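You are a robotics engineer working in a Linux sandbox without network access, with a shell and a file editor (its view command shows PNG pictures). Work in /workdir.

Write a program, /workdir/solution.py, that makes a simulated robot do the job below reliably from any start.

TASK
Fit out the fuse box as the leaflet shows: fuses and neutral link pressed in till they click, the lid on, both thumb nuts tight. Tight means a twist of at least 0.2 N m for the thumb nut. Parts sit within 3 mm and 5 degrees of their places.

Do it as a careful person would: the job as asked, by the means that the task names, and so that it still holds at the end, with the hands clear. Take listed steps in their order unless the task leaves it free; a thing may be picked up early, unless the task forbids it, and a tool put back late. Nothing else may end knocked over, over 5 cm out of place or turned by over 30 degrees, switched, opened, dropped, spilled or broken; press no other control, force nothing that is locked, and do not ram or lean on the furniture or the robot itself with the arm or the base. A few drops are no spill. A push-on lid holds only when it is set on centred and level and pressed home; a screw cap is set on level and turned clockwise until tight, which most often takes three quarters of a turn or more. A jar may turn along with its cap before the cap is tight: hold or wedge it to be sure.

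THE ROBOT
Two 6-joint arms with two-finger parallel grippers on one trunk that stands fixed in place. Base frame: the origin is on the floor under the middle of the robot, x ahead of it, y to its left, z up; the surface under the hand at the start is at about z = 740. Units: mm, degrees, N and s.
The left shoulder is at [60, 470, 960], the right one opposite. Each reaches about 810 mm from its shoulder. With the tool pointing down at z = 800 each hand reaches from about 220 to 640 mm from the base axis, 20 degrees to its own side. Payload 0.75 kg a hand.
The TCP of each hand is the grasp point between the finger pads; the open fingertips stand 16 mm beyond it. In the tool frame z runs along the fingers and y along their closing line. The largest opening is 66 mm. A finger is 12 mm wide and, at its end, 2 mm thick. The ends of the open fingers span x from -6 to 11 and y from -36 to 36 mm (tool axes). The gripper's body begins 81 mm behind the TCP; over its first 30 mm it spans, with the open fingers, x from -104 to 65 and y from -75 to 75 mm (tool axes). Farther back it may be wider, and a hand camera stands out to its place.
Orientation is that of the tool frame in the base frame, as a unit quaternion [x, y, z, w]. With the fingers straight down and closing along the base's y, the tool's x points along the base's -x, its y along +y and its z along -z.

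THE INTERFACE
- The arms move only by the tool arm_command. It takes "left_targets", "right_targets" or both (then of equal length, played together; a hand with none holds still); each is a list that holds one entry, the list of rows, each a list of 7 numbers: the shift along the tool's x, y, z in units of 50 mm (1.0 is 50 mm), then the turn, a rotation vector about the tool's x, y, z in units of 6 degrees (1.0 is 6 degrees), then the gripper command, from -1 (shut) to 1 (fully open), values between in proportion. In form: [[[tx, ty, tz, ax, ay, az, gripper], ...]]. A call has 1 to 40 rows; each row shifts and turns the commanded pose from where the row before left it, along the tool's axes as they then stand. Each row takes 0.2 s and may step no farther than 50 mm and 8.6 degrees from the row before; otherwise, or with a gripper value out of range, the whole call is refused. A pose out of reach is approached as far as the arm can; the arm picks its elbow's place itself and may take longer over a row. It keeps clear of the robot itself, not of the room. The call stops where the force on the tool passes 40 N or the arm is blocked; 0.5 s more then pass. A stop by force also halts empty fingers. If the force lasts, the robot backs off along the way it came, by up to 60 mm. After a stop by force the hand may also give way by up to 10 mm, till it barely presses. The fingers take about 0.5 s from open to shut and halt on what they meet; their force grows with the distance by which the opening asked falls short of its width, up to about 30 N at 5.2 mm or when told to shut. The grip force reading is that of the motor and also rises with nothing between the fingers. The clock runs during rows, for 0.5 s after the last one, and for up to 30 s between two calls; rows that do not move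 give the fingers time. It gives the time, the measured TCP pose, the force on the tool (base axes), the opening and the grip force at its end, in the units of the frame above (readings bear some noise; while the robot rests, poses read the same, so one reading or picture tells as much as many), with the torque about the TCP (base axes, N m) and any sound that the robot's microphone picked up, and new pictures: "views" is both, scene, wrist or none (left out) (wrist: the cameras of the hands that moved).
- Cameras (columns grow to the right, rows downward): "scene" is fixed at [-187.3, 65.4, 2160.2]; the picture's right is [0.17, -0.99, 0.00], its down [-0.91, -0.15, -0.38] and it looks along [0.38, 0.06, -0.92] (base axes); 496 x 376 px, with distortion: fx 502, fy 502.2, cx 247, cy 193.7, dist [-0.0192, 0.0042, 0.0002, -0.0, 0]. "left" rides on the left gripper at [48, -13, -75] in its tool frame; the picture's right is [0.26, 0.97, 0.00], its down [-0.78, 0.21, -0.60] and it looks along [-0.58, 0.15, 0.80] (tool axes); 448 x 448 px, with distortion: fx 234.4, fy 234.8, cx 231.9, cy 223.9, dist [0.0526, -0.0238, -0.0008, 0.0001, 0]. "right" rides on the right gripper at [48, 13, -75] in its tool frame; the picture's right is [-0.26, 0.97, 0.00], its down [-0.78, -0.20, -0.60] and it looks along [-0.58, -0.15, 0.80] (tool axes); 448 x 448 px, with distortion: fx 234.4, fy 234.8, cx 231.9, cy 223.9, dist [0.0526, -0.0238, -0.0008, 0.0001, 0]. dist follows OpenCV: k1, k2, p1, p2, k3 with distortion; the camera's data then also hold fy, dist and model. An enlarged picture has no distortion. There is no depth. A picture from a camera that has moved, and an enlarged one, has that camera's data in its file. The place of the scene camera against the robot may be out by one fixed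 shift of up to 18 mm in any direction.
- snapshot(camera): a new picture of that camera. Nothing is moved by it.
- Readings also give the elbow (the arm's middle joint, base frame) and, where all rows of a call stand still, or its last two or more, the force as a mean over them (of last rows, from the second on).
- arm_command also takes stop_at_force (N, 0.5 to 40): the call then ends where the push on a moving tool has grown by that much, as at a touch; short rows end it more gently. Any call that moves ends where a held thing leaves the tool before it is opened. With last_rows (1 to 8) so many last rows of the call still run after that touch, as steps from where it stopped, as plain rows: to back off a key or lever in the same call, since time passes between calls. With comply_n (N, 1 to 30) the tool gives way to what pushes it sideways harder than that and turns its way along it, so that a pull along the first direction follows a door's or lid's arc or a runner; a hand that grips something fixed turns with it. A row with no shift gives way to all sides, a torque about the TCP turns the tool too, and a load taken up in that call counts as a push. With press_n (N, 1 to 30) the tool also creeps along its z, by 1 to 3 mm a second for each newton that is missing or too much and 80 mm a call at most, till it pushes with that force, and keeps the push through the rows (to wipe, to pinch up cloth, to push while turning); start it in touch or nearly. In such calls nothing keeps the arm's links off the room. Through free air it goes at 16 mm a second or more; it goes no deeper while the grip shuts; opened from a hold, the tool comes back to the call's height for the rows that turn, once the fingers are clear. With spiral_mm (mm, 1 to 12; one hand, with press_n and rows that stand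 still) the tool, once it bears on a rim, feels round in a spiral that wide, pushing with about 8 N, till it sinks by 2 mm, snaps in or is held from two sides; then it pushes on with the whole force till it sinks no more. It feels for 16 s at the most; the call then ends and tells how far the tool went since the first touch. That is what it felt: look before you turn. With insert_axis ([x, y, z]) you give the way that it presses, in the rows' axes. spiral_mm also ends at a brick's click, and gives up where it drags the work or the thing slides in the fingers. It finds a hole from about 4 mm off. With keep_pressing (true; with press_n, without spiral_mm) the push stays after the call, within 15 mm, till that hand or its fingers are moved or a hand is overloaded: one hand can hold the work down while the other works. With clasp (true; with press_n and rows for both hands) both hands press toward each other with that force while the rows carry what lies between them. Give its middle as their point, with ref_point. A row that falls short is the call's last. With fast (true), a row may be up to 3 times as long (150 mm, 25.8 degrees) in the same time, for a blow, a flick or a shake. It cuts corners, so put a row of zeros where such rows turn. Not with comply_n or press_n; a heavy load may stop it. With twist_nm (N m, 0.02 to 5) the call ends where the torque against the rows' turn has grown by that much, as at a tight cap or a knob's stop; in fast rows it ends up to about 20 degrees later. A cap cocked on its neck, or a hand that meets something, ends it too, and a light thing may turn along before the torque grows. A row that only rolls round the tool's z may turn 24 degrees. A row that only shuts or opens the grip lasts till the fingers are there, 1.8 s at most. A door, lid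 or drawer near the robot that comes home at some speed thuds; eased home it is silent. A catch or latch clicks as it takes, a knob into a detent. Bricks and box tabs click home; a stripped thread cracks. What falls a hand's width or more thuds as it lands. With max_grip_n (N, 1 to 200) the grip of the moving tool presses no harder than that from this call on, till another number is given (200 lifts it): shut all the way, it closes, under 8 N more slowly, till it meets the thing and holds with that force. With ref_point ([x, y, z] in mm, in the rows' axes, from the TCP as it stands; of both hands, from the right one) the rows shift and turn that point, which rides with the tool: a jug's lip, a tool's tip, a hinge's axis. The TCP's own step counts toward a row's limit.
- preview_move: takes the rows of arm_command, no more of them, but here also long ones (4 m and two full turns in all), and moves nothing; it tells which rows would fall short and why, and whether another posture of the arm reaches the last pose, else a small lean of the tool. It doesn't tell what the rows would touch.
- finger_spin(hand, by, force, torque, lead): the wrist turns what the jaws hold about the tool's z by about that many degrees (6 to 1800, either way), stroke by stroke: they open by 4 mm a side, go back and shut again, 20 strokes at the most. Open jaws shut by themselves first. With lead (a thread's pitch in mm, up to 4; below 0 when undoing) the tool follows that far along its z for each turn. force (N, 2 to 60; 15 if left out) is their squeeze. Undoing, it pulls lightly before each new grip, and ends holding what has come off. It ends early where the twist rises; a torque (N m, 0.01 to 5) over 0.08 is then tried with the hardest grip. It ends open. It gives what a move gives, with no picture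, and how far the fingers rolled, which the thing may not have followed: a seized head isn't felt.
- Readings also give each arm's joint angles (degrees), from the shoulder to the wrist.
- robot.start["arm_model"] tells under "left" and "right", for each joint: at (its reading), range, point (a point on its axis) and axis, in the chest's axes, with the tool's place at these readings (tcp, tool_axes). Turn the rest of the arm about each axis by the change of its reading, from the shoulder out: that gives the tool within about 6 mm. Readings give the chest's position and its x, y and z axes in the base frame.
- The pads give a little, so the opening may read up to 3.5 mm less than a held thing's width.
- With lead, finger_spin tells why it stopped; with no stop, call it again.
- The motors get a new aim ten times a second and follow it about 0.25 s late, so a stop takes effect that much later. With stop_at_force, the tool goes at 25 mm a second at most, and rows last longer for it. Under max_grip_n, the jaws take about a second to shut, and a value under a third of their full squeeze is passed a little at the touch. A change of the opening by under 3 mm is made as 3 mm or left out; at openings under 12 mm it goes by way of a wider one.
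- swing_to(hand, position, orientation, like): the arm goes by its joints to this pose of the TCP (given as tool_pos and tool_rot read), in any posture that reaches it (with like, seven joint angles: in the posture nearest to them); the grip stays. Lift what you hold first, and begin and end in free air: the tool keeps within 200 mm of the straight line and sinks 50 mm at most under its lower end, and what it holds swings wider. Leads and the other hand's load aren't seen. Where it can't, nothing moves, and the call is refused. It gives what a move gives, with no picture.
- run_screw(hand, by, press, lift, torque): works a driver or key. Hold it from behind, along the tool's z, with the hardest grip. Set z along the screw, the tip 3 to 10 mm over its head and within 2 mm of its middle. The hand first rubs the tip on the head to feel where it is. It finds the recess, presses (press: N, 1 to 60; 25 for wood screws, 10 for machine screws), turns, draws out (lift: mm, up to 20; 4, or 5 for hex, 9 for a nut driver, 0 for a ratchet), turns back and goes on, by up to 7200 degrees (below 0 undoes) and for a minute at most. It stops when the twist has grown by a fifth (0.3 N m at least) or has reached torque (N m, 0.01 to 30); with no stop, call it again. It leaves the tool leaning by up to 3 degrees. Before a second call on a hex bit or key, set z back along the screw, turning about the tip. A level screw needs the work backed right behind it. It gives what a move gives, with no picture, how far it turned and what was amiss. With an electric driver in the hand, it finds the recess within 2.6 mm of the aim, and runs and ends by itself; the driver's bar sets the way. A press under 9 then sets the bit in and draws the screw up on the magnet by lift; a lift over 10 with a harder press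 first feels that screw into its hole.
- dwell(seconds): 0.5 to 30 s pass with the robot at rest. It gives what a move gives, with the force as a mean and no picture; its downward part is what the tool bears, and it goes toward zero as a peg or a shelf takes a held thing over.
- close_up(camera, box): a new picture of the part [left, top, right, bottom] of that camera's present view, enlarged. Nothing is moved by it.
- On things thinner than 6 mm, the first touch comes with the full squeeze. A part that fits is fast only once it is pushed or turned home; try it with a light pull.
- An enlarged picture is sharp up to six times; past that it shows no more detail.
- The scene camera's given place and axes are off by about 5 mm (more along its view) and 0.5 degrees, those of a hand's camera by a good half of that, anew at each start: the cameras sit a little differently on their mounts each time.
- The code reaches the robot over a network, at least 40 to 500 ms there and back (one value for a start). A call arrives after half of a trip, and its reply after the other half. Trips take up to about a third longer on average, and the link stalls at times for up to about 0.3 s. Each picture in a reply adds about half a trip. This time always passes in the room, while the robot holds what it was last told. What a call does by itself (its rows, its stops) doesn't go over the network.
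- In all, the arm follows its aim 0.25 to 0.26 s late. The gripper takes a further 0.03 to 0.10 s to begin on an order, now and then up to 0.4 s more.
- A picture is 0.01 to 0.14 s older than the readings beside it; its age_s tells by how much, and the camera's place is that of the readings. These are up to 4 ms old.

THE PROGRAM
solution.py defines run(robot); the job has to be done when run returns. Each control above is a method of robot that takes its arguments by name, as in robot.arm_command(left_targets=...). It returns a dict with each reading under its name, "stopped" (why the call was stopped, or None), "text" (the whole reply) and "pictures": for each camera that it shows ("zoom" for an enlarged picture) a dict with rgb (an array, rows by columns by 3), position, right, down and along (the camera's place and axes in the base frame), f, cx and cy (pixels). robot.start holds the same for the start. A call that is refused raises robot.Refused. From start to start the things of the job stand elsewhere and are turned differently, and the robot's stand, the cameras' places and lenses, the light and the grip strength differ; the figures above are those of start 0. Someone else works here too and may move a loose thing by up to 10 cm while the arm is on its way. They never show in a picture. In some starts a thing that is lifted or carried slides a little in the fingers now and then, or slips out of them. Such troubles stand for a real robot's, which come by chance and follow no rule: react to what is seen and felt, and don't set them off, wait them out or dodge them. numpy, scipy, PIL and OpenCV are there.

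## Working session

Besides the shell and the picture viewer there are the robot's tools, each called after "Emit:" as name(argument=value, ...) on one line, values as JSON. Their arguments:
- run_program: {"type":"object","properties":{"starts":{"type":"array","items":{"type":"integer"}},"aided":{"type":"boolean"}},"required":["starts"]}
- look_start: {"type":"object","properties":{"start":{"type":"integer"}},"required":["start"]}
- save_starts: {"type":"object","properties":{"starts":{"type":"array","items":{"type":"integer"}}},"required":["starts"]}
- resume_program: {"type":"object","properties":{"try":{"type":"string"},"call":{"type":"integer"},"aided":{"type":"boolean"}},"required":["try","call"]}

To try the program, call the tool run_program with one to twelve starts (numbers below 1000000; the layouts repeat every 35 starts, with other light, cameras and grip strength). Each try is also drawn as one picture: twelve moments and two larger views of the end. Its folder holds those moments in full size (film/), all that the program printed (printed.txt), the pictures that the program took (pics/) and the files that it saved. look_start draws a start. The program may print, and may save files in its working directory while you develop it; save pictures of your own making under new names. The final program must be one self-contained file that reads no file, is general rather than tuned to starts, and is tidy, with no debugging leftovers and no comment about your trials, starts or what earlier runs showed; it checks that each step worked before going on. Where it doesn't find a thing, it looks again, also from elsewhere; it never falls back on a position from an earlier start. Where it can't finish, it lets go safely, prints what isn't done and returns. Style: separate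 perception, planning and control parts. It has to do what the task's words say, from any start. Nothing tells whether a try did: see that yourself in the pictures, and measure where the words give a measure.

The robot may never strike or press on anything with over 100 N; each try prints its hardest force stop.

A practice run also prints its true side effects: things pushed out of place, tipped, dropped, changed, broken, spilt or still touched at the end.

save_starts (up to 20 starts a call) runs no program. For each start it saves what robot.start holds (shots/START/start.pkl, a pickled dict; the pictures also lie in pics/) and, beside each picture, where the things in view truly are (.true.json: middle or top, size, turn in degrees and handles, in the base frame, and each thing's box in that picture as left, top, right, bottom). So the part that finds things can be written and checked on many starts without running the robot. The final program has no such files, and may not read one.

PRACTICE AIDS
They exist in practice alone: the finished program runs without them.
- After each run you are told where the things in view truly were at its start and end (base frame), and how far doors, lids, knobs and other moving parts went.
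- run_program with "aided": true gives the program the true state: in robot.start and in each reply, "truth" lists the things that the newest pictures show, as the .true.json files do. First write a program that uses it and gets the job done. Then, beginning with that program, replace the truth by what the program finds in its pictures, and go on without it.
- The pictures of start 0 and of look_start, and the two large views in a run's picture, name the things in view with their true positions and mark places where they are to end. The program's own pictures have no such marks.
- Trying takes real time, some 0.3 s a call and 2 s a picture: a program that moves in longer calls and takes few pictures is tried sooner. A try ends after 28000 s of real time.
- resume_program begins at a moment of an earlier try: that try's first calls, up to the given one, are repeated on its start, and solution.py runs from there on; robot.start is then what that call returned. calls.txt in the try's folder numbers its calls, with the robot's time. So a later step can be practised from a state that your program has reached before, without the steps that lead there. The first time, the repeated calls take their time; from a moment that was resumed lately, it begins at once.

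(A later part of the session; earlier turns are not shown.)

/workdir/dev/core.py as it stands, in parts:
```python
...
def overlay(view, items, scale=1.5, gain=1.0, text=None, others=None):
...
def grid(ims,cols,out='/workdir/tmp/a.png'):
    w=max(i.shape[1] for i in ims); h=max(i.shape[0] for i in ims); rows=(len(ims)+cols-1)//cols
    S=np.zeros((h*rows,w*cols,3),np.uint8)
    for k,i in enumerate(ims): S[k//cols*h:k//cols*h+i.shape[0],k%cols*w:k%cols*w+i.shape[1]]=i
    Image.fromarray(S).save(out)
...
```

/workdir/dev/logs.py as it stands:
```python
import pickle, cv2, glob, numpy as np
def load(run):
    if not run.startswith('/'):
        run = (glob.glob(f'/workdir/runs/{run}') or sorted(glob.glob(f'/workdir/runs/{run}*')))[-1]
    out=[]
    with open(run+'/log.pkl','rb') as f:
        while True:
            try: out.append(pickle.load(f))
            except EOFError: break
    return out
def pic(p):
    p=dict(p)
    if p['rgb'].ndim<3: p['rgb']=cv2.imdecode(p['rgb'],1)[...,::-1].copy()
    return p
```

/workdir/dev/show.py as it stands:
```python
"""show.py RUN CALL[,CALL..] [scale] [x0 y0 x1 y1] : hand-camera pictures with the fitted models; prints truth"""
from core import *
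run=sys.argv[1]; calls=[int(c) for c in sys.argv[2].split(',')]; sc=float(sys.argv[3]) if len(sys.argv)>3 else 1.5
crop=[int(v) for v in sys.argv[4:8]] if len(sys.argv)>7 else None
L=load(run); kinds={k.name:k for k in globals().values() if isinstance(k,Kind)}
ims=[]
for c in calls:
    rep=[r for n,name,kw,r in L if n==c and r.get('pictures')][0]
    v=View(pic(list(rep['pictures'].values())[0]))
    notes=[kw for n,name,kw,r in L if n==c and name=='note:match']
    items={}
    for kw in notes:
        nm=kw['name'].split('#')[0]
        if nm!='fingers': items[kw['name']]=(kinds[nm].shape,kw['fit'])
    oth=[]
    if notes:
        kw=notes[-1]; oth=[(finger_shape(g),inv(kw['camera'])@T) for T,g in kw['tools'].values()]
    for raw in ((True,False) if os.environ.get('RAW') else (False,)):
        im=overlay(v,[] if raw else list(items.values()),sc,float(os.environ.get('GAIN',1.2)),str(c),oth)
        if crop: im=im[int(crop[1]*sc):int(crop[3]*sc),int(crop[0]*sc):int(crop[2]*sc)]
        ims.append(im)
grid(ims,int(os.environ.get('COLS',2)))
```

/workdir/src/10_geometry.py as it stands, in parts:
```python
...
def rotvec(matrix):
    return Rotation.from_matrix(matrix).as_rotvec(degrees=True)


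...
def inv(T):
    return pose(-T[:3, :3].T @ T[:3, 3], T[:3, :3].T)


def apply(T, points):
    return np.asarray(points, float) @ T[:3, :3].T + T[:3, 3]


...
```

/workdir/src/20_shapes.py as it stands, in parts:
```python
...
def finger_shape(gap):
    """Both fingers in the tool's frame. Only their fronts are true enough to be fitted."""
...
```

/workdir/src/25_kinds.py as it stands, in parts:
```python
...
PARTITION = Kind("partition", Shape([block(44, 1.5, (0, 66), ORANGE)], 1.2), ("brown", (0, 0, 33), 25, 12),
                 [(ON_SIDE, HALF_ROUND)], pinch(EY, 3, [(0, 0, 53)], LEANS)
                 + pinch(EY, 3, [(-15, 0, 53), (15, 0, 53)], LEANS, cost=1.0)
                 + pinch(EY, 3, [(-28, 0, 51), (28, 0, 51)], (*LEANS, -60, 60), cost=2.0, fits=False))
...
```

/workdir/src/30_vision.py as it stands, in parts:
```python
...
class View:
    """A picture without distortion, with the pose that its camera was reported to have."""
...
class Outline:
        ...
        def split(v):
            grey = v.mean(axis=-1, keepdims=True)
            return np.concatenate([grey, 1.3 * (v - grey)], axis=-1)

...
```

View /workdir/tmp/a.png

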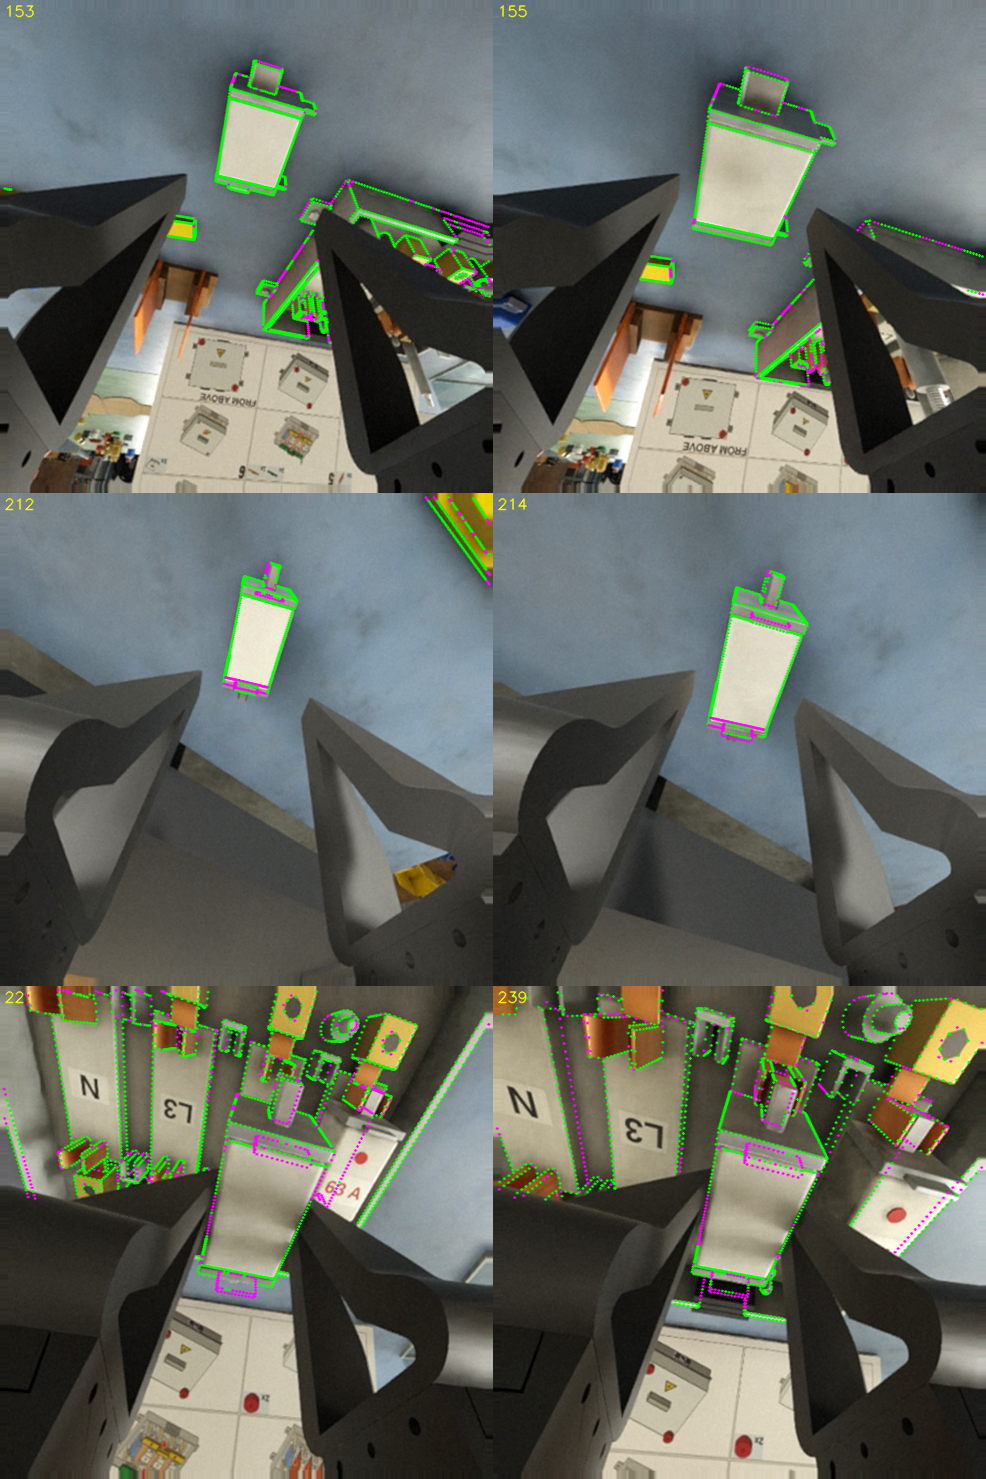

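```bash
cd /workdir/runs && grep -nE "TROUBLE|TAKE|FIT" 019_start6/dev.txt | cut -c1-170 | sed -n 8,60p; n=$(grep -n "left the tool" 019_start6/dev.txt | head -1 | cut -d: -f1); sed -n "$((n-8)),$((n+6))p" 019_start6/dev.txt | grep -v "fuse box"| cut -c1-170
```

```text
188: 105   378s FIT left near grommet lean 0 q [ 39.6  22.1 120.4   0.1  37.5 -53.3] offsets [ 0.4 -0.2  0.1 -0.1  0.1  3. ]
212: 120   435s TAKE right fuse#9 [ 457.8 -236.   754.5] width 55.8 lean 45 q [  40.8   30.8  127.6 -132.8   25.3  -23.2]
234: 136   485s TAKE left fuse#9 [292.6 -68.5 763.9] width 28.2 lean 20 q [ 59.8  52.9  62.9  21.2  56.1 105.5]
252: 146   517s FIT left fuse L1 lean 20 q [18.6 37.1 90.9  6.8 71.1 12.6] offsets [ 0.3 -0.2  0.1 -0.1  0.1  3. ]
276: 161   567s TAKE right fuse#11 [349.7 104.5 754.2] width 55.8 lean -20 q [63.6 56.8 55.1  0.1 46.5 -2.8]
300: 177   616s TAKE right fuse#11 [ 381.7 -259.3  754.5] width 55.8 lean 45 q [ 10.8  39.3 106.   46.7  61.8  37.2]
309: 184   629s TROUBLE stopped in row 5 (right hand): the held thing left the tool; the commanded pose is now the measured one
327: 196   648s TAKE right fuse#11 [ 385.3 -260.3  754.5] width 55.8 lean 45 q [ 10.9  40.2 103.7  44.8  63.7  37.4]
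347: 212   686s TAKE left fuse#11 [290.   81.3 763.9] width 28.2 lean 0 q [ 59.7  35.3  94.6   0.1  50.1 -93.3]
361: 222   713s FIT left fuse L2 lean 0 q [ 28.   28.4 104.2   0.4  47.2  25. ] offsets [ 0.2 -0.3  0.2 -0.1  0.1  3. ]
388: 240   760s TAKE left fuse#10 [504.2 110.8 754.5] width 55.8 lean -40 q [  28.2   44.1   89.8   62.    32.9 -101.1]
416: 258   801s TAKE left fuse#10 [410.8  56.9 763.9] width 28.2 lean 0 q [ 49.8  51.6  62.4  -0.1  66.2 -43.4]
434: 267   820s FIT left fuse L3 lean 0 q [33.5 31.8 97.7  0.3 50.4 30.5] offsets [ 0.2 -0.3  0.2 -0.1  0.   3. ]
437: 268   823s TROUBLE stopped in row 5 (left hand): the held thing left the tool; the commanded pose is now the measured one
454: 280   839s TAKE right fuse#10 [429.6  65.3 754.5] width 39.6 lean -30 q [ 58.2  55.7  62.  -11.7  31.7  19.4]
478: 295   874s TAKE right fuse#10 [ 329.7 -270.5  754.5] width 55.8 lean 45 q [25.5 47.1 88.1 16.4 85.6 17.6]
497: 310   906s TAKE left fuse#10 [290.5  81.6 763.9] width 28.2 lean 0 q [ 59.6  35.4  94.6   0.1  50.2 -93.8]
512: 321   927s FIT left fuse L3 lean 0 q [33.6 31.8 97.7  0.3 50.3 30.6] offsets [ 0.2 -0.3  0.2 -0.1  0.   3. ]
536: 336   962s TAKE right neutral link#6 [ 345.1 -137.4  750.7] width 43.6 lean 40 q [31.4 47.1 87.1 37.7 68.  44.7]
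557: 352  1005s TAKE left neutral link#6 [300.7  71.8 763.7] width 13.6 lean 0 q [ 59.1  36.5  90.5   0.1  53.1 -93.7]
570: 361  1027s FIT left neutral link lean 0 q [38.5 35.2 89.3  0.1 55.4 35.6] offsets [ 0.2 -0.4  0.3 -0.1  0.   3. ]
596: 376  1068s TAKE left partition#15 [511.9  56.8 779.3] width 3 lean 20 q [  48.6   55.3   50.8  -18.9   64.5 -127.9]
612: 384  1087s FIT left partition 1 lean 20 q [21.2 35.9 88.2  7.7 74.6 14.9] offsets [ 0.2 -0.3  0.3 -0.1  0.   3. ]
641: 399  1148s TAKE right partition#17 [511.3 -29.8 779.2] width 3 lean -60 q [ 62.6  52.3  77.3 -80.3  50.2 115.3]
672: 423  1226s FIT left partition 2 lean 10 q [28.5 32.9 91.5  5.5 64.4 22.9] offsets [ 0.2 -0.3  0.3 -0.1  0.   3. ]
739: 460  1362s TROUBLE the partition didn't go home
742: 461  1364s TROUBLE stopped in row 6 (left hand): the force on the tool passed its limit at 41 N (the readings are from after the stop); the commanded pose is now the
745: 463  1369s TROUBLE stopped in row 5 (left hand): the force on the tool passed its limit at 42 N (the readings are from after the stop); the commanded pose is now the
748: 465  1375s TROUBLE stopped in row 7 (left hand): the force on the tool passed its limit at 40 N (the readings are from after the stop); the commanded pose is now the
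752: 468  1382s FIT left partition 2 lean 10 q [28.5 32.7 91.8  5.5 64.3 22.9] offsets [ 0.2 -0.3  0.2 -0.1  0.   3. ]
827: 509  1518s TROUBLE the partition didn't enter
831: 511  1523s FIT left partition 2 lean 10 q [28.5 32.8 91.7  5.5 64.3 22.8] offsets [ 0.2 -0.3  0.2 -0.1  0.   3. ]
878: 536  1598s TROUBLE stopped in row 3 (left hand): the held thing left the tool; the commanded pose is now the measured one
 177   616s   park left
 178   620s     r rows 16 at [ 410.1 -308.1  833.2] miss [-0.3  0.8  0.4  0.1  0.3 -0.1] F [-2.2 -0.2 -0.8] gap 66.1  
 179   621s       see  fuse#11            sup 0.67 n 633 d [-0.9  4.4  0.4  0.2  0.1 -0.2]
 180   623s     r rows  6 at [ 392.5 -271.4  788.1] miss [ 1.4  0.5  1.3 -0.2 -0.3  0.1] F [ 1.3  1.  -0.9] gap 66.1  
 181   624s       see  fuse#11            sup 0.71 n 619 d [-0.  -0.7  0.1 -0.  -0.2 -0. ]
 182   626s     r rows  4 at [ 391.3 -272.8  769. ] miss [ 0.2 -0.4  0.2  0.1 -0.1  0. ] F [-1.7  0.4 -0.7] gap 66.1  
 183   627s    shut 55.4 33.1
 183   627s   withdraw right
 184   629s TROUBLE stopped in row 5 (right hand): the held thing left the tool; the commanded pose is now the measured one
 184   629s   recover
 186   631s   withdraw right
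 187   633s     r rows  3 at [ 392.2 -272.8  810.3] miss [-0.1  0.1  1.  -0.1 -0.1 -0. ] F [ 1.2  0.2 -0.1] gap 14.0  
 187   633s   survey
 187   633s   park left
 187   633s   park right
```

```bash
cd /workdir/runs && n=$(grep -n "FIT left partition 2" 019_start6/dev.txt | head -1 | cut -d: -f1); sed -n "$((n-42)),$((n+52))p" 019_start6/dev.txt | grep -v "fuse box"| cut -c1-150
```

```text
 393  1133s     l rows  6 at [431.  297.5 810.2] miss [ 0.1  0.  -0.  -0.1  0.   0. ] F [ 2.9 -0.3 13.1] gap 1.8 push [ -0.  -0. -12.] 
 394  1136s     l rows  3 at [430.6 297.6 810.5] miss [-0.4  0.1  0.4  0.   0.1 -0. ] F [-0.1 -0.2 -0.5] gap 1.8 push [0. 0. 0.] 
 395  1138s       see  partition#15       sup 0.40 n 144 d [-0.1  0.1 -0.1  0.1  0.  -0.1]
 395  1138s       see+ partition#15       sup 0.51 n 115 d [-0.1  0.1 -0.3  0.  -0.  -0.2]
 395  1138s   release left
 396  1140s   withdraw left
 397  1142s     l rows  4 at [431.3 297.4 840.2] miss [ 0.2  0.1 -0.6  0.1  0.2 -0. ] F [ 0.2 -0.3 -1.1] gap 13.9  
 398  1143s       see  partition#15       sup 0.51 n 253 d [0.6 0.2 0.1 0.4 0.4 0.4]
 398  1143s       see+ partition#15       sup 0.56 n 227 d [ 0.7  0.  -0.   0.2  0.2  0.4]
 399  1148s TAKE right partition#17 [511.3 -29.8 779.2] width 3 lean -60 q [ 62.6  52.3  77.3 -80.3  50.2 115.3]
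 399  1148s   park left
 400  1153s     l rows 20 at [ 218.1  757.7 1100.2] miss [-1.3 -2.5  0.1  0.1  0.   0.2] F [-1.  -2.1 -1.9] gap 13.9  
 402  1159s     r rows 30 at [424.2 -24.7 861.9] miss [ 0.7  2.   1.4 -0.1  0.2  0.6] F [ 0.3  3.6 -1.3] gap 17.1  
 403  1160s       see  partition#17       sup 0.48 n 299 d [ 0.4 -0.7  1.1 -0.2  0.1  0.2]
 403  1160s       see+ partition#17       sup 0.49 n 302 d [ 2.9 -0.9  0.5 -0.2  0.1  0.3]
 403  1161s       see  thumb nut#7        sup 0.52 n  38 d [ 0.8 -0.7  0.   0.1 -0.2 -0. ]
 403  1161s       see  partition#16       sup 0.52 n 272 d [ 0.   0.1 -0.1  0.1 -0.   0.3]
 404  1164s     r rows  5 at [473.4 -30.2 832.3] miss [ 2.1 -1.9 -0.1 -0.3  0.2 -0.1] F [-2.4 -2.4 -0.5] gap 17.1  
 405  1165s       see  partition#17       sup 0.43 n 273 d [ 0.1 -0.7 -0.4 -0.1  0.1 -0. ]
 405  1165s       see+ partition#17       sup 0.43 n 274 d [ 1.5 -0.8 -0.5 -0.1  0.1  0. ]
 405  1165s       see  partition#16       sup 0.60 n 255 d [ 0.1 -0.1 -1.   0.   0.1  0.1]
 406  1167s     r rows  1 at [470.6 -27.8 830.9] miss [-0.8  0.3 -1.6 -0.4  0.2  0.5] F [ 0.3  0.4 -1.7] gap 17.1  
 407  1168s     r rows  5 at [471.  -28.6 807.4] miss [-0.3 -0.4 -0.9 -0.5  0.1 -0.1] F [-1.  -2.8 -0.4] gap 17.1  
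 408  1170s    shut 1.8 32.6
 408  1170s   withdraw right
 409  1173s     r rows  4 at [469.9 -27.7 836.8] miss [-1.2  0.8 -0.9  0.2  0.4  0.3] F [ 1.1  2.1 -1.9] gap 1.8  
 409  1173s   hand_over right
 410  1182s     r rows 33 at [275.  -60.6 960.7] miss [-0.4 -1.4 -0.7 -0.5  0.4  0.1] F [-1.1 -2.  -1.3] gap 1.8  
 411  1183s       see  partition#17       sup 0.79 n 198 d [-0.7  0.5  0.4  0.   0.3  0.1]
 414  1199s     l rows 45 at [ 203.9  -17.8 1017.1] miss [ 1.8 -0.2  0.6  0.   0.1 -0.1] F [-0.1 -1.3 -0.4] gap 22.9  
 415  1200s       see  partition#17       sup 0.61 n 264 d [ 1.9 -0.9  1.2  0.4  1.   0.1]
 416  1204s     l rows  6 at [227.  -30.6 977.3] miss [ 2.4  0.7 -0.2 -0.   0.1  0.1] F [-0.7  5.2 -2.1] gap 22.9  
 417  1205s       see  partition#17       sup 0.61 n 269 d [ 0.1 -0.3  0.4 -0.1  0.1 -0.1]
 418  1209s     l rows  4 at [236.  -39.4 952.8] miss [-0.3 -1.  -0.4  0.1  0.  -0.3] F [ 0.3 -0.9 -1. ] gap 22.9  
 419  1210s    shut 1.8 33.3
 421  1217s     r rows  6 at [ 314.3  -83.8 1015.9] miss [-0.6 -1.3 -0.3 -0.5  0.2 -0.1] F [-5.5 -5.1 -2.2] gap 19.8  
 421  1217s   park right
 422  1225s     r rows 26 at [ 219.1 -758.8 1097.4] miss [-0.3  0.9 -2.3  0.2  0.5 -0.3] F [ 0.1 -0.6 -0.3] gap 19.8  
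 423  1226s FIT left partition 2 lean 10 q [28.5 32.9 91.5  5.5 64.4 22.9] offsets [ 0.2 -0.3  0.3 -0.1  0.   3. ]
 423  1226s   enter left
 423  1226s   hover left
 424  1236s     l rows 34 at [426.  247.4 881.3] miss [ 0.5 -1.4  1.1 -0.  -0.1 -0. ] F [ 0.  -0.4  0.2] gap 1.8  
 425  1237s       see  partition#17       sup 0.50 n 170 d [-0.6 -0.2 -0.1  0.2  0.2 -0.4]
 425  1238s       see+ partition#17       sup 0.52 n 171 d [-0.9 -0.2 -0.6  0.1  0.5 -0.5]
 426  1242s     l rows  8 at [425.3 248.9 846. ] miss [ 0.4 -0.7 -0.1 -0.1  0.  -0.1] F [-0.3  0.6 -0.2] gap 1.8  
 427  1244s       see  partition#17       sup 0.49 n 171 d [-0.5  0.3 -0.   0.1  0.5  0.1]
 427  1244s       see+ partition#17       sup 0.50 n 170 d [-0.9  0.3 -0.   0.2  0.8  0. ]
 428  1252s     l rows 18 at [428.1 249.4 821. ] miss [-0.2 -0.   0.1  0.2 -0.  -0.3] F [-6.   2.9 -0.1] gap 1.8 push [0. 0. 0.] 
 429  1253s       see  partition#17       sup 0.38 n 158 d [-0.1 -0.  -0.  -0.1  0.1 -0.1]
 429  1254s       see+ partition#17       sup 0.50 n 161 d [-6.1  3.3  4.8  1.7  4.9  0.1]
 430  1258s     l rows  4 at [427.7 249.4 839.6] miss [-0.5  0.  -1.4  0.3  0.3 -0.1] F [ 0.4  0.2 -0.1] gap 1.8 push [0. 0. 0.] 
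 430  1258s   hover left
 431  1261s     l rows  4 at [431.1 247.7 870.8] miss [-0.1 -1.2 -2.2  0.3  0.2 -0.3] F [ 5.  -2.2  0.3] gap 1.8  
 432  1262s       see  partition#17       sup 0.55 n 166 d [ 1.3 -0.3 -0.8  1.2  0.6 -0. ]
 432  1262s       see+ partition#17       sup 0.59 n 170 d [ 0.8  0.1 -4.   1.2  0.5  0.2]
 433  1268s     l rows  7 at [430.3 248.6 839.3] miss [ 0.5 -1.  -0.5  0.1 -0.1 -0.2] F [ 6.1 -4.3  0.1] gap 1.8  
 434  1270s       see  partition#17       sup 0.53 n 165 d [ 1.5 -0.7 -0.2  0.  -0.8  0.2]
 434  1270s       see+ partition#17       sup 0.54 n 167 d [ 2.1 -0.7 -2.1 -0.2 -1.8  0.5]
 435  1274s     l rows  1 at [429.2 251.3 839.1] miss [-0.4  1.4  0.1  0.1  0.1  0.3] F [-5.7  2.8  0.4] gap 1.8  
 436  1277s     l rows  1 at [429.2 250.1 839. ] miss [-0.4  0.2  0.   0.2  0.  -0. ] F [-2.9  2.2  0.9] gap 1.8  
 437  1285s     l rows 18 at [435.  247.4 834.7] miss [ 8.4 -2.5 19.1 -1.  -2.3  0.5] F [-2.   2.3 21.6] gap 1.8 push [0. 0. 0.] 
 438  1287s       see  partition#17       sup 0.36 n 167 d [ 0.1  0.2 -0.5  0.3  0.3 -0.2]
 438  1287s       see+ partition#17       sup 0.53 n 170 d [-4.2  0.2 -1.6  0.5  4.2 -0.5]
 439  1290s     l rows  2 at [434.7 247.3 842. ] miss [-0.  -0.2 -0.8  0.   0.1 -0.1] F [ 4.3 -2.2  1.2] gap 1.8 push [0. 0. 0.] 
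 439  1290s   hover left
 440  1293s     l rows  4 at [424.5 251.3 874.5] miss [ 1.3  1.2 -0.4 -0.  -0.1  0.2] F [ 4.5 -2.  -0.2] gap 1.8  
 441  1294s       see  partition#17       sup 0.45 n 169 d [-0.6 -0.1 -0.4  0.2  0.7  0.1]
 441  1294s       see+ partition#17       sup 0.53 n 170 d [-1.8  0.7 -1.7  0.8  1.8 -0.1]
 442  1299s     l rows  7 at [423.1 250.3 841.5] miss [-0.   0.1  0.2  0.1  0.1  0.1] F [ 2.8 -1.8  0.2] gap 1.8  
 443  1300s       see  partition#17       sup 0.45 n 169 d [ 0.1 -0.6 -0.5 -0.5 -0.  -0. ]
 443  1300s       see+ partition#17       sup 0.45 n 171 d [ 0.2 -0.7 -1.2 -0.7 -0.1 -0.2]
 444  1308s     l rows 18 at [425.  251.5 816.9] miss [-1.1  1.3  0.5 -0.1  0.1 -0.2] F [-4.8  3.4 -0.7] gap 1.8 push [0. 0. 0.] 
 445  1310s       see  partition#17       sup 0.41 n 156 d [ 0.1  0.  -0.5  0.1 -0.1 -0.1]
 445  1310s       see+ partition#17       sup 0.61 n 149 d [-1.7  2.  -0.3  1.8  1.5 -0.3]
 445  1310s   press left
 446  1314s     l rows  2 at [425.4 251.8 814.3] miss [-0.7  1.5  2.1  0.2  0.2 -0.1] F [0.9 0.1 4. ] gap 2.0 push [0. 0. 0.] 
 447  1317s     l rows  1 at [425.5 251.6 814.3] miss [-0.6  1.3  2.1  0.3  0.1 -0. ] F [0.1 1.1 2.9] gap 2.0 push [0. 0. 0.] 
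 448  1320s     l rows  4 at [427.3 251.7 812.9] miss [ 1.2  1.4  4.7 -0.  -0.3 -0.2] F [-2.4  2.9 11.7] gap 2.0 push [-0. -0. -4.] 
 449  1324s     l rows  6 at [427.2 251.7 812.9] miss [-0.1  0.  -0.   0.  -0.  -0.1] F [ 0.7 -0.8  9.4] gap 2.0 push [ -0.  -0. -12.] 
 450  1327s     l rows  3 at [427.1 251.7 813. ] miss [-0.1  0.   0.1  0.   0.  -0. ] F [-1.5 -0.6 -0.3] gap 2.0 push [0. 0. 0.] 
 451  1329s       see  partition#17       sup 0.32 n 170 d [-0.7 -0.2 -0.2 -0.   0.9 -0.2]
```

```bash
cd /workdir/dev && RAW=1 COLS=4 python3 show.py 019_start6 427,429,432,445,451,455 0.83; python3 - <<'E'
from core import *
L=load('019_start6')
for n,name,kw,r in L:
    if n in (427,429,432,434,438,445,451,455,459,470,536) and r and r.get('truth'):
        print(n,[(t['centre'],t['yaw'],t.get('tilt')) for t in r['truth'] if t['name']=='partition' and abs(t['centre'][1]-250)<30])
        for n2,name2,kw2,r2 in L:
            if n2==n and name2=='note:match' and 'partition' in kw2['name']:
                box=[T for k,T in kw2['things'] if k=='fuse box'][0]
                T=inv(box)@kw2['camera']@kw2['fit']; print('    fit',apply(T,(0,0,33))+(423.4,250,740),rotvec(T[:3,:3]),'sup %.2f'%kw2['support'])
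E
```

```text
427 [([423.0, 250.0, 812.0], -90.0, 5)]
    fit [423.57 249.49 810.73] [ 0.05 -4.7  -0.01] sup 0.49
    fit [423.45 249.49 810.72] [ 0.11 -4.38 -0.05] sup 0.50
429 [([423.0, 250.0, 787.0], -90.0, 0)]
    fit [423.35 250.1  786.02] [ 0.17 -0.02 -0.38] sup 0.38
    fit [420.16 252.39 790.67] [ 1.92  4.83 -0.15] sup 0.50
432 [([426.0, 248.0, 837.0], -90.0, 2)]
    fit [425.17 247.98 841.86] [ 1.47  6.1  -0.21] sup 0.55
    fit [424.54 248.44 838.67] [1.44 5.93 0.02] sup 0.59
434 [([426.0, 248.0, 805.0], -90.0, 3)]
    fit [425.35 248.19 810.07] [ 0.11  4.33 -0.  ] sup 0.53
    fit [425.35 248.38 808.17] [-0.15  3.32  0.31] sup 0.54
438 [([431.0, 246.0, 801.0], -90.0, 3)]
    fit [432.91 247.14 804.56] [-0.72 -2.03  0.2 ] sup 0.36
    fit [430.89 246.99 803.43] [-0.5   1.92 -0.02] sup 0.53
445 [([422.0, 251.0, 783.0], -90.0, 4)]
    fit [422.01 251.67 786.04] [-0.03 -0.04 -0.35] sup 0.41
    fit [421.15 252.6  786.2 ] [ 1.71  1.66 -0.48] sup 0.61
451 [([424.0, 251.0, 779.0], -90.0, 3)]
    fit [424.17 251.31 782.46] [-0.05  0.61 -0.56] sup 0.32
    fit [423.44 252.43 782.52] [ 1.9  2.  -0.8] sup 0.60
455 [([423.0, 251.0, 779.0], -90.0, 3)]
    fit [423.62 252.19 782.09] [ 0.9   0.64 -0.76] sup 0.54
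    fit [423.22 252.43 781.51] [ 1.19  1.42 -0.66] sup 0.60
459 [([423.0, 251.0, 779.0], -90.0, 3)]
    fit [423.66 252.28 781.94] [ 0.63  0.16 -0.6 ] sup 0.56
    fit [423.54 252.52 782.48] [ 0.86  0.37 -0.17] sup 0.61
470 [([435.0, 247.0, 829.0], -90.0, 16)]
    fit [420.01 249.11 844.82] [ 0.71 -5.84  0.93] sup 0.36
    fit [424.78 249.45 842.13] [ 1.25 -1.02  0.44] sup 0.26
536 [([364.0, 256.0, 797.0], -92.0, 115)]
```

View /workdir/tmp/a.png

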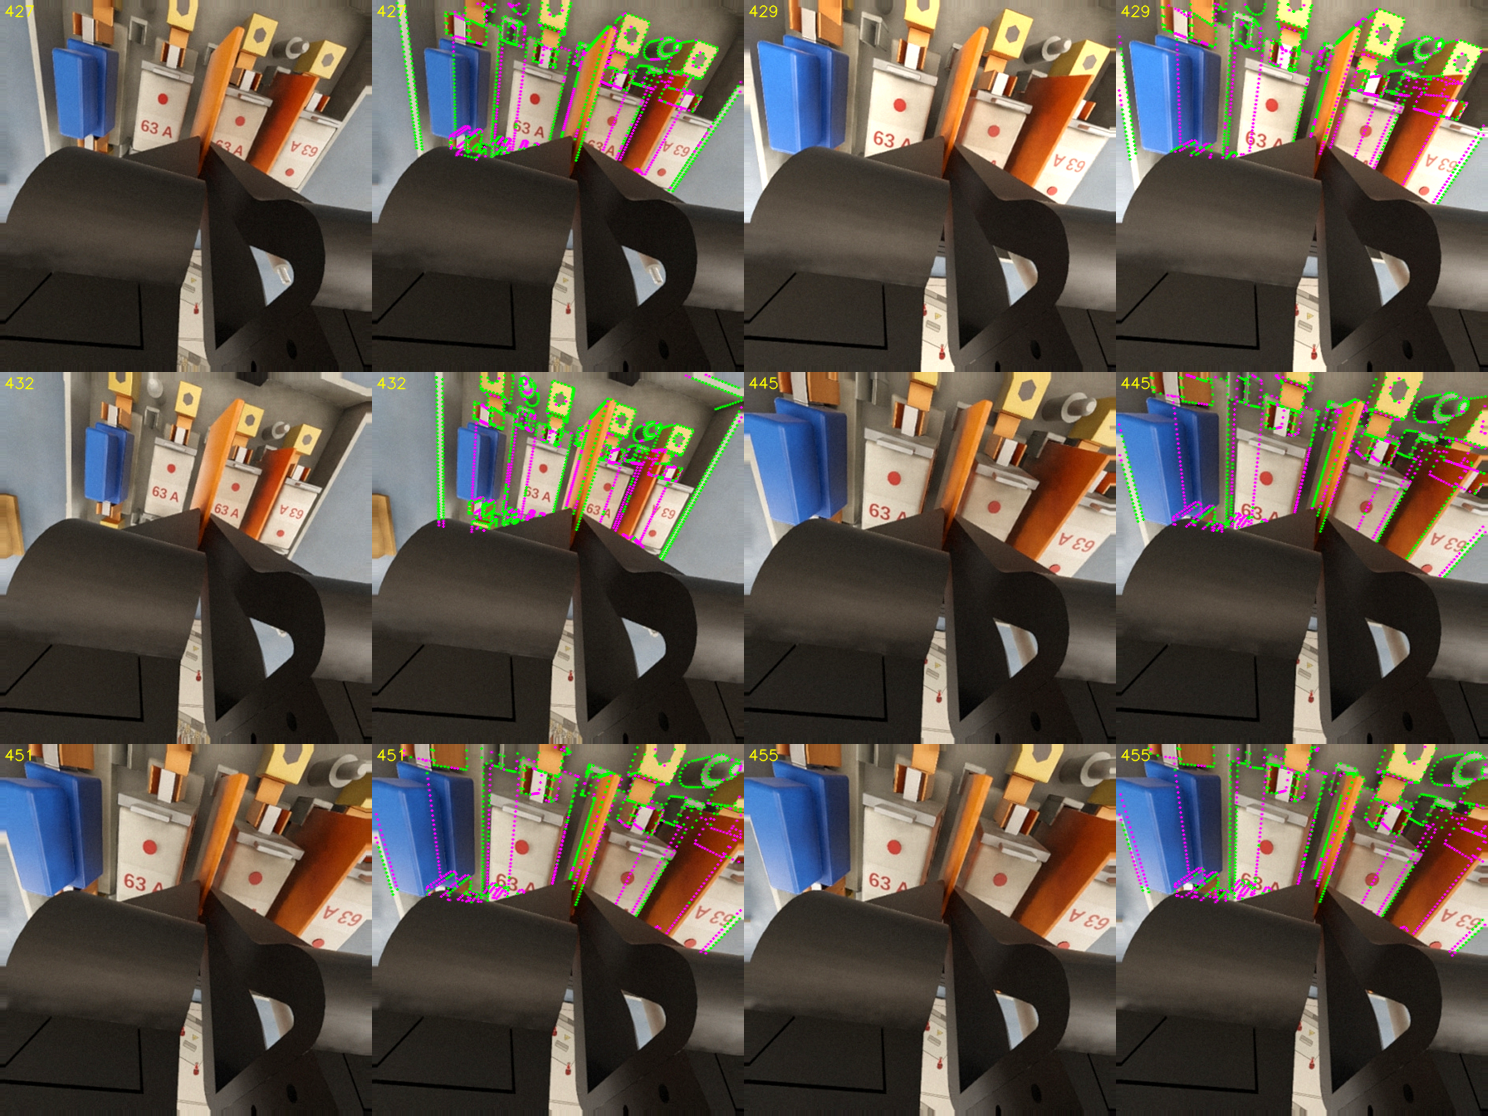

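```bash
cd /workdir && cat src/30_vision.py
```

```text
# =====================================================================================
# Perception, first layer: fitting the edges of a known shape to a picture.
# Poses in this layer are given in the camera's frame (x right, y down, z along).
# =====================================================================================

TABLE_COLOUR = np.array([100.0, 122.0, 148.0])
DARK_FLOOR = 14.0
VEIL = 2.3  # how much a clear lid weakens the contrasts behind it
SHARED_ERROR = 0.35  # the part of an edge point's variance that all points of its edge have in common


class View:
    """A picture without distortion, with the pose that its camera was reported to have."""

    def __init__(self, picture):
        rgb = np.ascontiguousarray(picture["rgb"])
        self.f = float(picture["f"])
        self.middle = np.array([picture["cx"], picture["cy"]]) - 0.5
        if picture.get("dist") is not None:
            lens = np.array([[self.f, 0, self.middle[0]], [0, picture["fy"], self.middle[1]], [0, 0, 1]])
            ideal = lens.copy()
            ideal[1, 1] = self.f
            maps = cv2.initUndistortRectifyMap(lens, np.array(picture["dist"], float), None, ideal,
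                                               rgb.shape[1::-1], cv2.CV_32FC1)
            rgb = cv2.remap(rgb, *maps, cv2.INTER_CUBIC, borderMode=cv2.BORDER_REPLICATE)
        self.rgb = rgb
        self.size = np.array(rgb.shape[1::-1])
        axes = np.c_[picture["right"], picture["down"], picture["along"]]
        self.pose = pose(picture["position"], Rotation.from_matrix(axes).as_matrix())
        self.hidden = np.zeros(rgb.shape[:2], bool)
        self._blurred = {}

    def project(self, points):
        return points[..., :2] / np.maximum(points[..., 2:], 1.0) * self.f + self.middle

    def rays(self, pixels):
        pixels = np.asarray(pixels, float)
        return np.concatenate([(pixels - self.middle) / self.f, np.ones(pixels.shape[:-1] + (1,))], axis=-1)

    def shows(self, pixels, margin=3):
        return np.all((pixels >= margin) & (pixels < self.size - margin), axis=-1)

    def blurred(self, sigma):
        if sigma not in self._blurred:
            self._blurred[sigma] = cv2.GaussianBlur(self.rgb.astype(np.float32), (0, 0), sigma)
        return self._blurred[sigma]

    def colours(self, pixels, sigma=0.7):
        """Colours at a two-dimensional array of pixels."""
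        return cv2.remap(self.blurred(sigma), pixels.astype(np.float32), None, cv2.INTER_LINEAR,
                         borderMode=cv2.BORDER_REPLICATE)


def cast(view, bodies, pixels):
    """What the rays through pixels meet first among (shape, pose) pairs: depth, normal, colour, body, and
    whether it is veiled. They pass through the clear solids of all but the first."""
    rays = view.rays(pixels)
    depth, veil = np.full((2, len(rays)), np.inf)
    normal = np.zeros((len(rays), 3))
    colour = np.tile(TABLE_COLOUR, (len(rays), 1))
    owner = np.full(len(rays), -1)
    for index, (shape, T) in enumerate(bodies):
        origin, local = inv(T)[:3, 3], rays @ T[:3, :3]
        aim = shape.centre - origin
        near = np.flatnonzero(np.linalg.norm(np.cross(unit(local), aim), axis=1) < shape.radius)
        for solid in shape.solids if len(near) else ():
            corners = apply(T, solid.points)
            if corners[:, 2].max() < 1:
                continue
            chosen = near
            if corners[:, 2].min() > 1:
                outline = view.project(corners)
                chosen = near[np.all((pixels[near] >= outline.min(axis=0))
                                     & (pixels[near] <= outline.max(axis=0)), axis=1)]
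                if not len(chosen):
                    continue
            slope = local[chosen] @ solid.planes[:, :3].T
            slope[np.abs(slope) < 1e-12] = 1e-12
            reach = -(solid.planes[:, :3] @ origin + solid.planes[:, 3]) / slope
            entries = np.where(slope < 0, reach, -np.inf)
            enter, leave = entries.max(axis=1), np.where(slope > 0, reach, np.inf).min(axis=1)
            hit = (enter < leave) & (enter > 0) & (enter < depth[chosen])
            rows = chosen[hit]
            if solid.clear and index > 0:
                veil[rows] = enter[hit]
                continue
            depth[rows], colour[rows], owner[rows] = enter[hit], solid.colour, index
            normal[rows] = solid.planes[entries[hit].argmax(axis=1), :3] @ T[:3, :3].T
    return depth, normal, colour, owner, veil < depth


class Outline:
    """The edge points of a shape that a camera should see, with the contrast expected across each."""

    def __init__(self, view, shape, T, others=(), limit=900, known_ground=True):
        points = apply(T, shape.sample)
        first = np.sum(shape.first @ T[:3, :3].T * points, axis=1) < 0
        second = np.sum(shape.second @ T[:3, :3].T * points, axis=1) < 0
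        sharp = np.sum(shape.first * shape.second, axis=1) < 0.85
        keep = ((first != second) | (first & sharp)) & (points[:, 2] > 15) & view.shows(view.project(points))
        index = np.flatnonzero(keep)
        if len(index) > 2 * limit:
            index = index[np.linspace(0, len(index) - 1, 2 * limit).astype(int)]
        self.view, self.point, self.tangent = view, shape.sample[index], shape.tangent[index]
        points, pixels, across = self.place(T)
        depth, normal, colour, owner, veiled = (
            a.reshape(3, len(index), *a.shape[1:]) for a in
            cast(view, [(shape, T), *others], np.vstack([pixels, pixels - 1.2 * across, pixels + 1.2 * across])))
        self.contrast = np.log(colour[2] + DARK_FLOOR) - np.log(colour[1] + DARK_FLOOR)
        crease = np.linalg.norm(normal[2] - normal[1], axis=1) > 0.5
        change = np.abs(self.contrast).max(axis=1) > 0.02
        in_front = (owner[1:] > 0) & (depth[1:] < points[:, 2] - 0.5)
        seen = (depth[0] > points[:, 2] - 0.4) & (crease | change) & ~in_front.any(axis=0)
        open_ground = (owner[1:] < 0).any(axis=0)
        if not known_ground:
            self.contrast[open_ground] = 0
        self.weight = shape.weight[index] * np.where(change | open_ground, 1.0, 0.35)
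        chosen = np.flatnonzero(seen)
        if len(chosen) > limit:
            chosen = chosen[np.linspace(0, len(chosen) - 1, limit).astype(int)]
        self.index = index[chosen]
        self.point, self.tangent = self.point[chosen], self.tangent[chosen]
        self.contrast, self.weight = self.contrast[chosen], self.weight[chosen]
        self.gain = np.where(veiled[0, chosen], VEIL, 1.0)

    def __len__(self):
        return len(self.point)

    def place(self, T):
        """The points in the camera's frame, their pixels and the picture's direction across the edge."""
        points = apply(T, self.point)
        pixels = self.view.project(points)
        along = unit(self.view.project(points + 0.1 * self.tangent @ T[:3, :3].T) - pixels)
        return points, pixels, along[:, ::-1] * (1, -1)

    def jacobian(self, T):
        """How far each point moves across its edge, in pixels, for a nudge of the shape."""
        points, _, across = self.place(T)
        slope = np.c_[across, -np.sum(across * points[:, :2], axis=1) / points[:, 2]] * self.view.f / points[:, 2:]
        return np.c_[slope, np.cross(points - T[:3, 3], slope) * RAD]

    def likeness(self, steps):
        """From 0 to 1: how well colour steps (points by candidates by 3) agree with the expected ones."""
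        def split(v):
            grey = v.mean(axis=-1, keepdims=True)
            return np.concatenate([grey, 1.3 * (v - grey)], axis=-1)

        steps, wanted = split(steps * self.gain[:, None, None]), split(self.contrast)[:, None]
        size, wanted_size = np.linalg.norm(steps, axis=-1), np.linalg.norm(wanted, axis=-1)
        agreement = np.sum(steps * wanted, axis=-1) / np.maximum(size * wanted_size, 1e-6)
        trust = np.clip((wanted_size - 0.25) / 0.45, 0, 1)
        needed = 0.1 + 0.15 * wanted_size
        return size ** 2 / (size ** 2 + needed ** 2) * (1 - trust + trust * np.clip(agreement + 0.15, 0, 1))

    def measure(self, T, reach):
        """For each point the offset to the best edge within reach pixels, and that edge's quality."""
        _, pixels, across = self.place(T)
        span = int(np.ceil(reach)) + 3
        offsets = np.arange(-span, span + 1)
        line = pixels[:, None] + offsets[None, :, None] * across[:, None]
        along = (across[:, ::-1] * (1, -1))[:, None]
        profile = sum(self.view.colours(line + k * along) for k in (-2, -1, 0, 1, 2)) / 5
        logs = np.log(profile + DARK_FLOOR)
        likeness = self.likeness(logs[:, 4:] - logs[:, :-4])
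        slope = np.linalg.norm(profile[:, 2:] - profile[:, :-2], axis=2)
        before, here, after = slope[:, :-2], slope[:, 1:-1], slope[:, 2:]
        peak = (here >= before) & (here > after)
        where = offsets[2:-2] + 0.5 * (before - after) / np.minimum(before - 2 * here + after, -1e-6)
        where = np.where(peak, where, offsets[2:-2])
        quality = likeness * peak * self.view.shows(line[:, 2:-2], 1)
        best = np.argmax(quality * np.exp(-0.5 * (where / (0.7 * reach)) ** 2), axis=1)
        rows = np.arange(len(best))
        return where[rows, best], quality[rows, best]

    def support(self, T, tolerance=1.5):
        """The share of the outline that the picture confirms."""
        if len(self) < 8:
            return 0.0
        offset, quality = self.measure(T, 2 * tolerance)
        return float(np.average(quality * np.exp(-0.5 * (offset / tolerance) ** 2), weights=self.weight))

    def vote(self, T, moves, sigma):
        """Coarse support for each of many sets of pixel moves (sets by points by 2)."""
        _, pixels, across = self.place(T)
        pixels = (pixels + moves).transpose(1, 0, 2)
        step = (1.3 * sigma * across)[:, None]
        steps = (np.log(self.view.colours(pixels + step, sigma) + DARK_FLOOR)
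                 - np.log(self.view.colours(pixels - step, sigma) + DARK_FLOOR))
        return self.weight @ (self.likeness(steps) * self.view.shows(pixels, 0)) / self.weight.sum()


class Fit:
    """A fitted pose with the number of edge points in sight and the share of them that is confirmed.
    The picture's own say about a nudge from that pose is given as information and pull. Its merit is
    its support, less something for having strayed from the guess."""

    def __init__(self, T, count, support=0.0, information=np.zeros((6, 6)), pull=np.zeros(6), strayed=0.0):
        self.pose, self.count, self.support, self.information, self.pull = T, count, support, information, pull
        self.merit = support - min(0.008 * strayed, 0.12)


def refine(view, shape, T, guess, covariance, others=(), reaches=(7, 5, 4, 3, 2.5, 2), known_ground=True):
    """Pulls the shape's edges onto the picture's, from pose T, held to a guess of the given covariance."""
    prior = np.linalg.inv(covariance)
    for count, reach in enumerate(reaches):
        if count % 2 == 0:
            outline = Outline(view, shape, T, others, known_ground=known_ground)
            if len(outline) < 8:
                return Fit(T, len(outline))
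        offset, quality = outline.measure(T, reach)
        J, strayed = outline.jacobian(T), between(guess, T)
        edge = shape.edge[outline.index]
        share = outline.weight / (1 + SHARED_ERROR * np.bincount(edge, quality)[edge])
        base = quality * share * min(2.0, 150 / share.sum())
        step = np.zeros(6)
        for scale in (reach, 0.5 * reach, 0.3 * reach, 0.3 * reach):
            weight = base / (1 + ((offset - J @ step) / scale) ** 2) ** 2 / max(1.0, 0.4 * reach) ** 2
            information = J.T * weight @ J
            step = np.linalg.solve(information + prior, J.T @ (weight * offset) - prior @ strayed)
        T = nudge(T, step)
    return Fit(T, len(outline), outline.support(T), information, J.T @ (weight * (offset - J @ step)),
               (strayed + step) @ prior @ (strayed + step))


def search(view, shape, guess, covariance, others=(), known_ground=True, keep=3):
    """Finds a shape near a guess: tries many poses that the covariance allows, then refines the best few."""
    rng = np.random.default_rng(0)
    outline = Outline(view, shape, guess, others, 160, known_ground)
    if len(outline) < 8:
        return Fit(guess, len(outline))
    root = np.linalg.cholesky(covariance)
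    pixels = outline.place(guess)[1]

    def score(draws, sigma):
        nudges = draws @ root.T
        turns = Rotation.from_rotvec(nudges[:, 3:], degrees=True).as_matrix()
        points = (outline.point @ guess[:3, :3].T) @ turns.transpose(0, 2, 1) + (guess[:3, 3] + nudges[:, :3])[:, None]
        return outline.vote(guess, view.project(points) - pixels, sigma) - 0.002 * np.sum(draws ** 2, axis=1)

    moves = outline.jacobian(guess) @ root
    gains, modes = np.linalg.eigh(moves.T @ moves / len(moves))
    gains = np.sqrt(np.maximum(gains, 1e-9))
    starts = [guess]
    if gains.max() > 1.5:
        sigma = float(np.clip(np.round(gains.max() / 5), 2, 5))
        draws = np.vstack([np.zeros(6), rng.normal(size=(2500, 6)) * np.where(gains > sigma, 1.3, 0.3) @ modes.T])
        for grain in (sigma, max(2.0, sigma - 2)):
            leaders = draws[np.argsort(-score(draws, grain))[:40]]
            jitter = rng.normal(size=(40, 25, 6)) * np.minimum(0.6, 0.8 * grain / gains) @ modes.T
            draws = np.vstack([leaders, (leaders[:, None] + jitter).reshape(-1, 6)])
        draws, starts = draws[np.argsort(-score(draws, 2.0))], []
        while len(draws) and len(starts) < keep:
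            starts.append(nudge(guess, root @ draws[0]))
            draws = draws[np.linalg.norm((draws - draws[0]) @ modes * gains, axis=1) > 4]
    fits = [refine(view, shape, T, guess, covariance, others, known_ground=known_ground) for T in starts]
    most = max(1, *(fit.count for fit in fits))
    return max(fits, key=lambda fit: fit.merit - fit.support * max(0.0, 0.8 - fit.count / most))
```

```bash
cd /workdir/dev && cat > t14.py <<'E'
from core import *
run=sys.argv[1]; L=load(run); kinds={k.name:k for k in globals().values() if isinstance(k,Kind)}
ims=[]
for c in map(int,sys.argv[2].split(',')):
    rep=[r for n,name,kw,r in L if n==c and r.get('pictures')][0]
    v=View(pic(list(rep['pictures'].values())[0]))
    kw=[kw for n,name,kw,r in L if n==c and name=='note:match' and 'partition' in kw['name']][0]
    into=inv(kw['camera']); me=int(kw['name'].split('#')[1])
    oth=[(finger_shape(g),into@T) for T,g in kw['tools'].values()]+[(kinds[k].shape,into@T) for k,T in kw['things'] if np.linalg.norm((into@T-kw['guess'])[:3,3])>0.01]
    for it in ([],[(PARTITION.shape,kw['fit'])]):
        im=overlay(v,it,4,1.2,None,oth); ims.append(im[4*10:4*230,4*215:4*305])
grid(ims,4)
E
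python3 t14.py 019_start6 427,429
```

```text
(no output)
```

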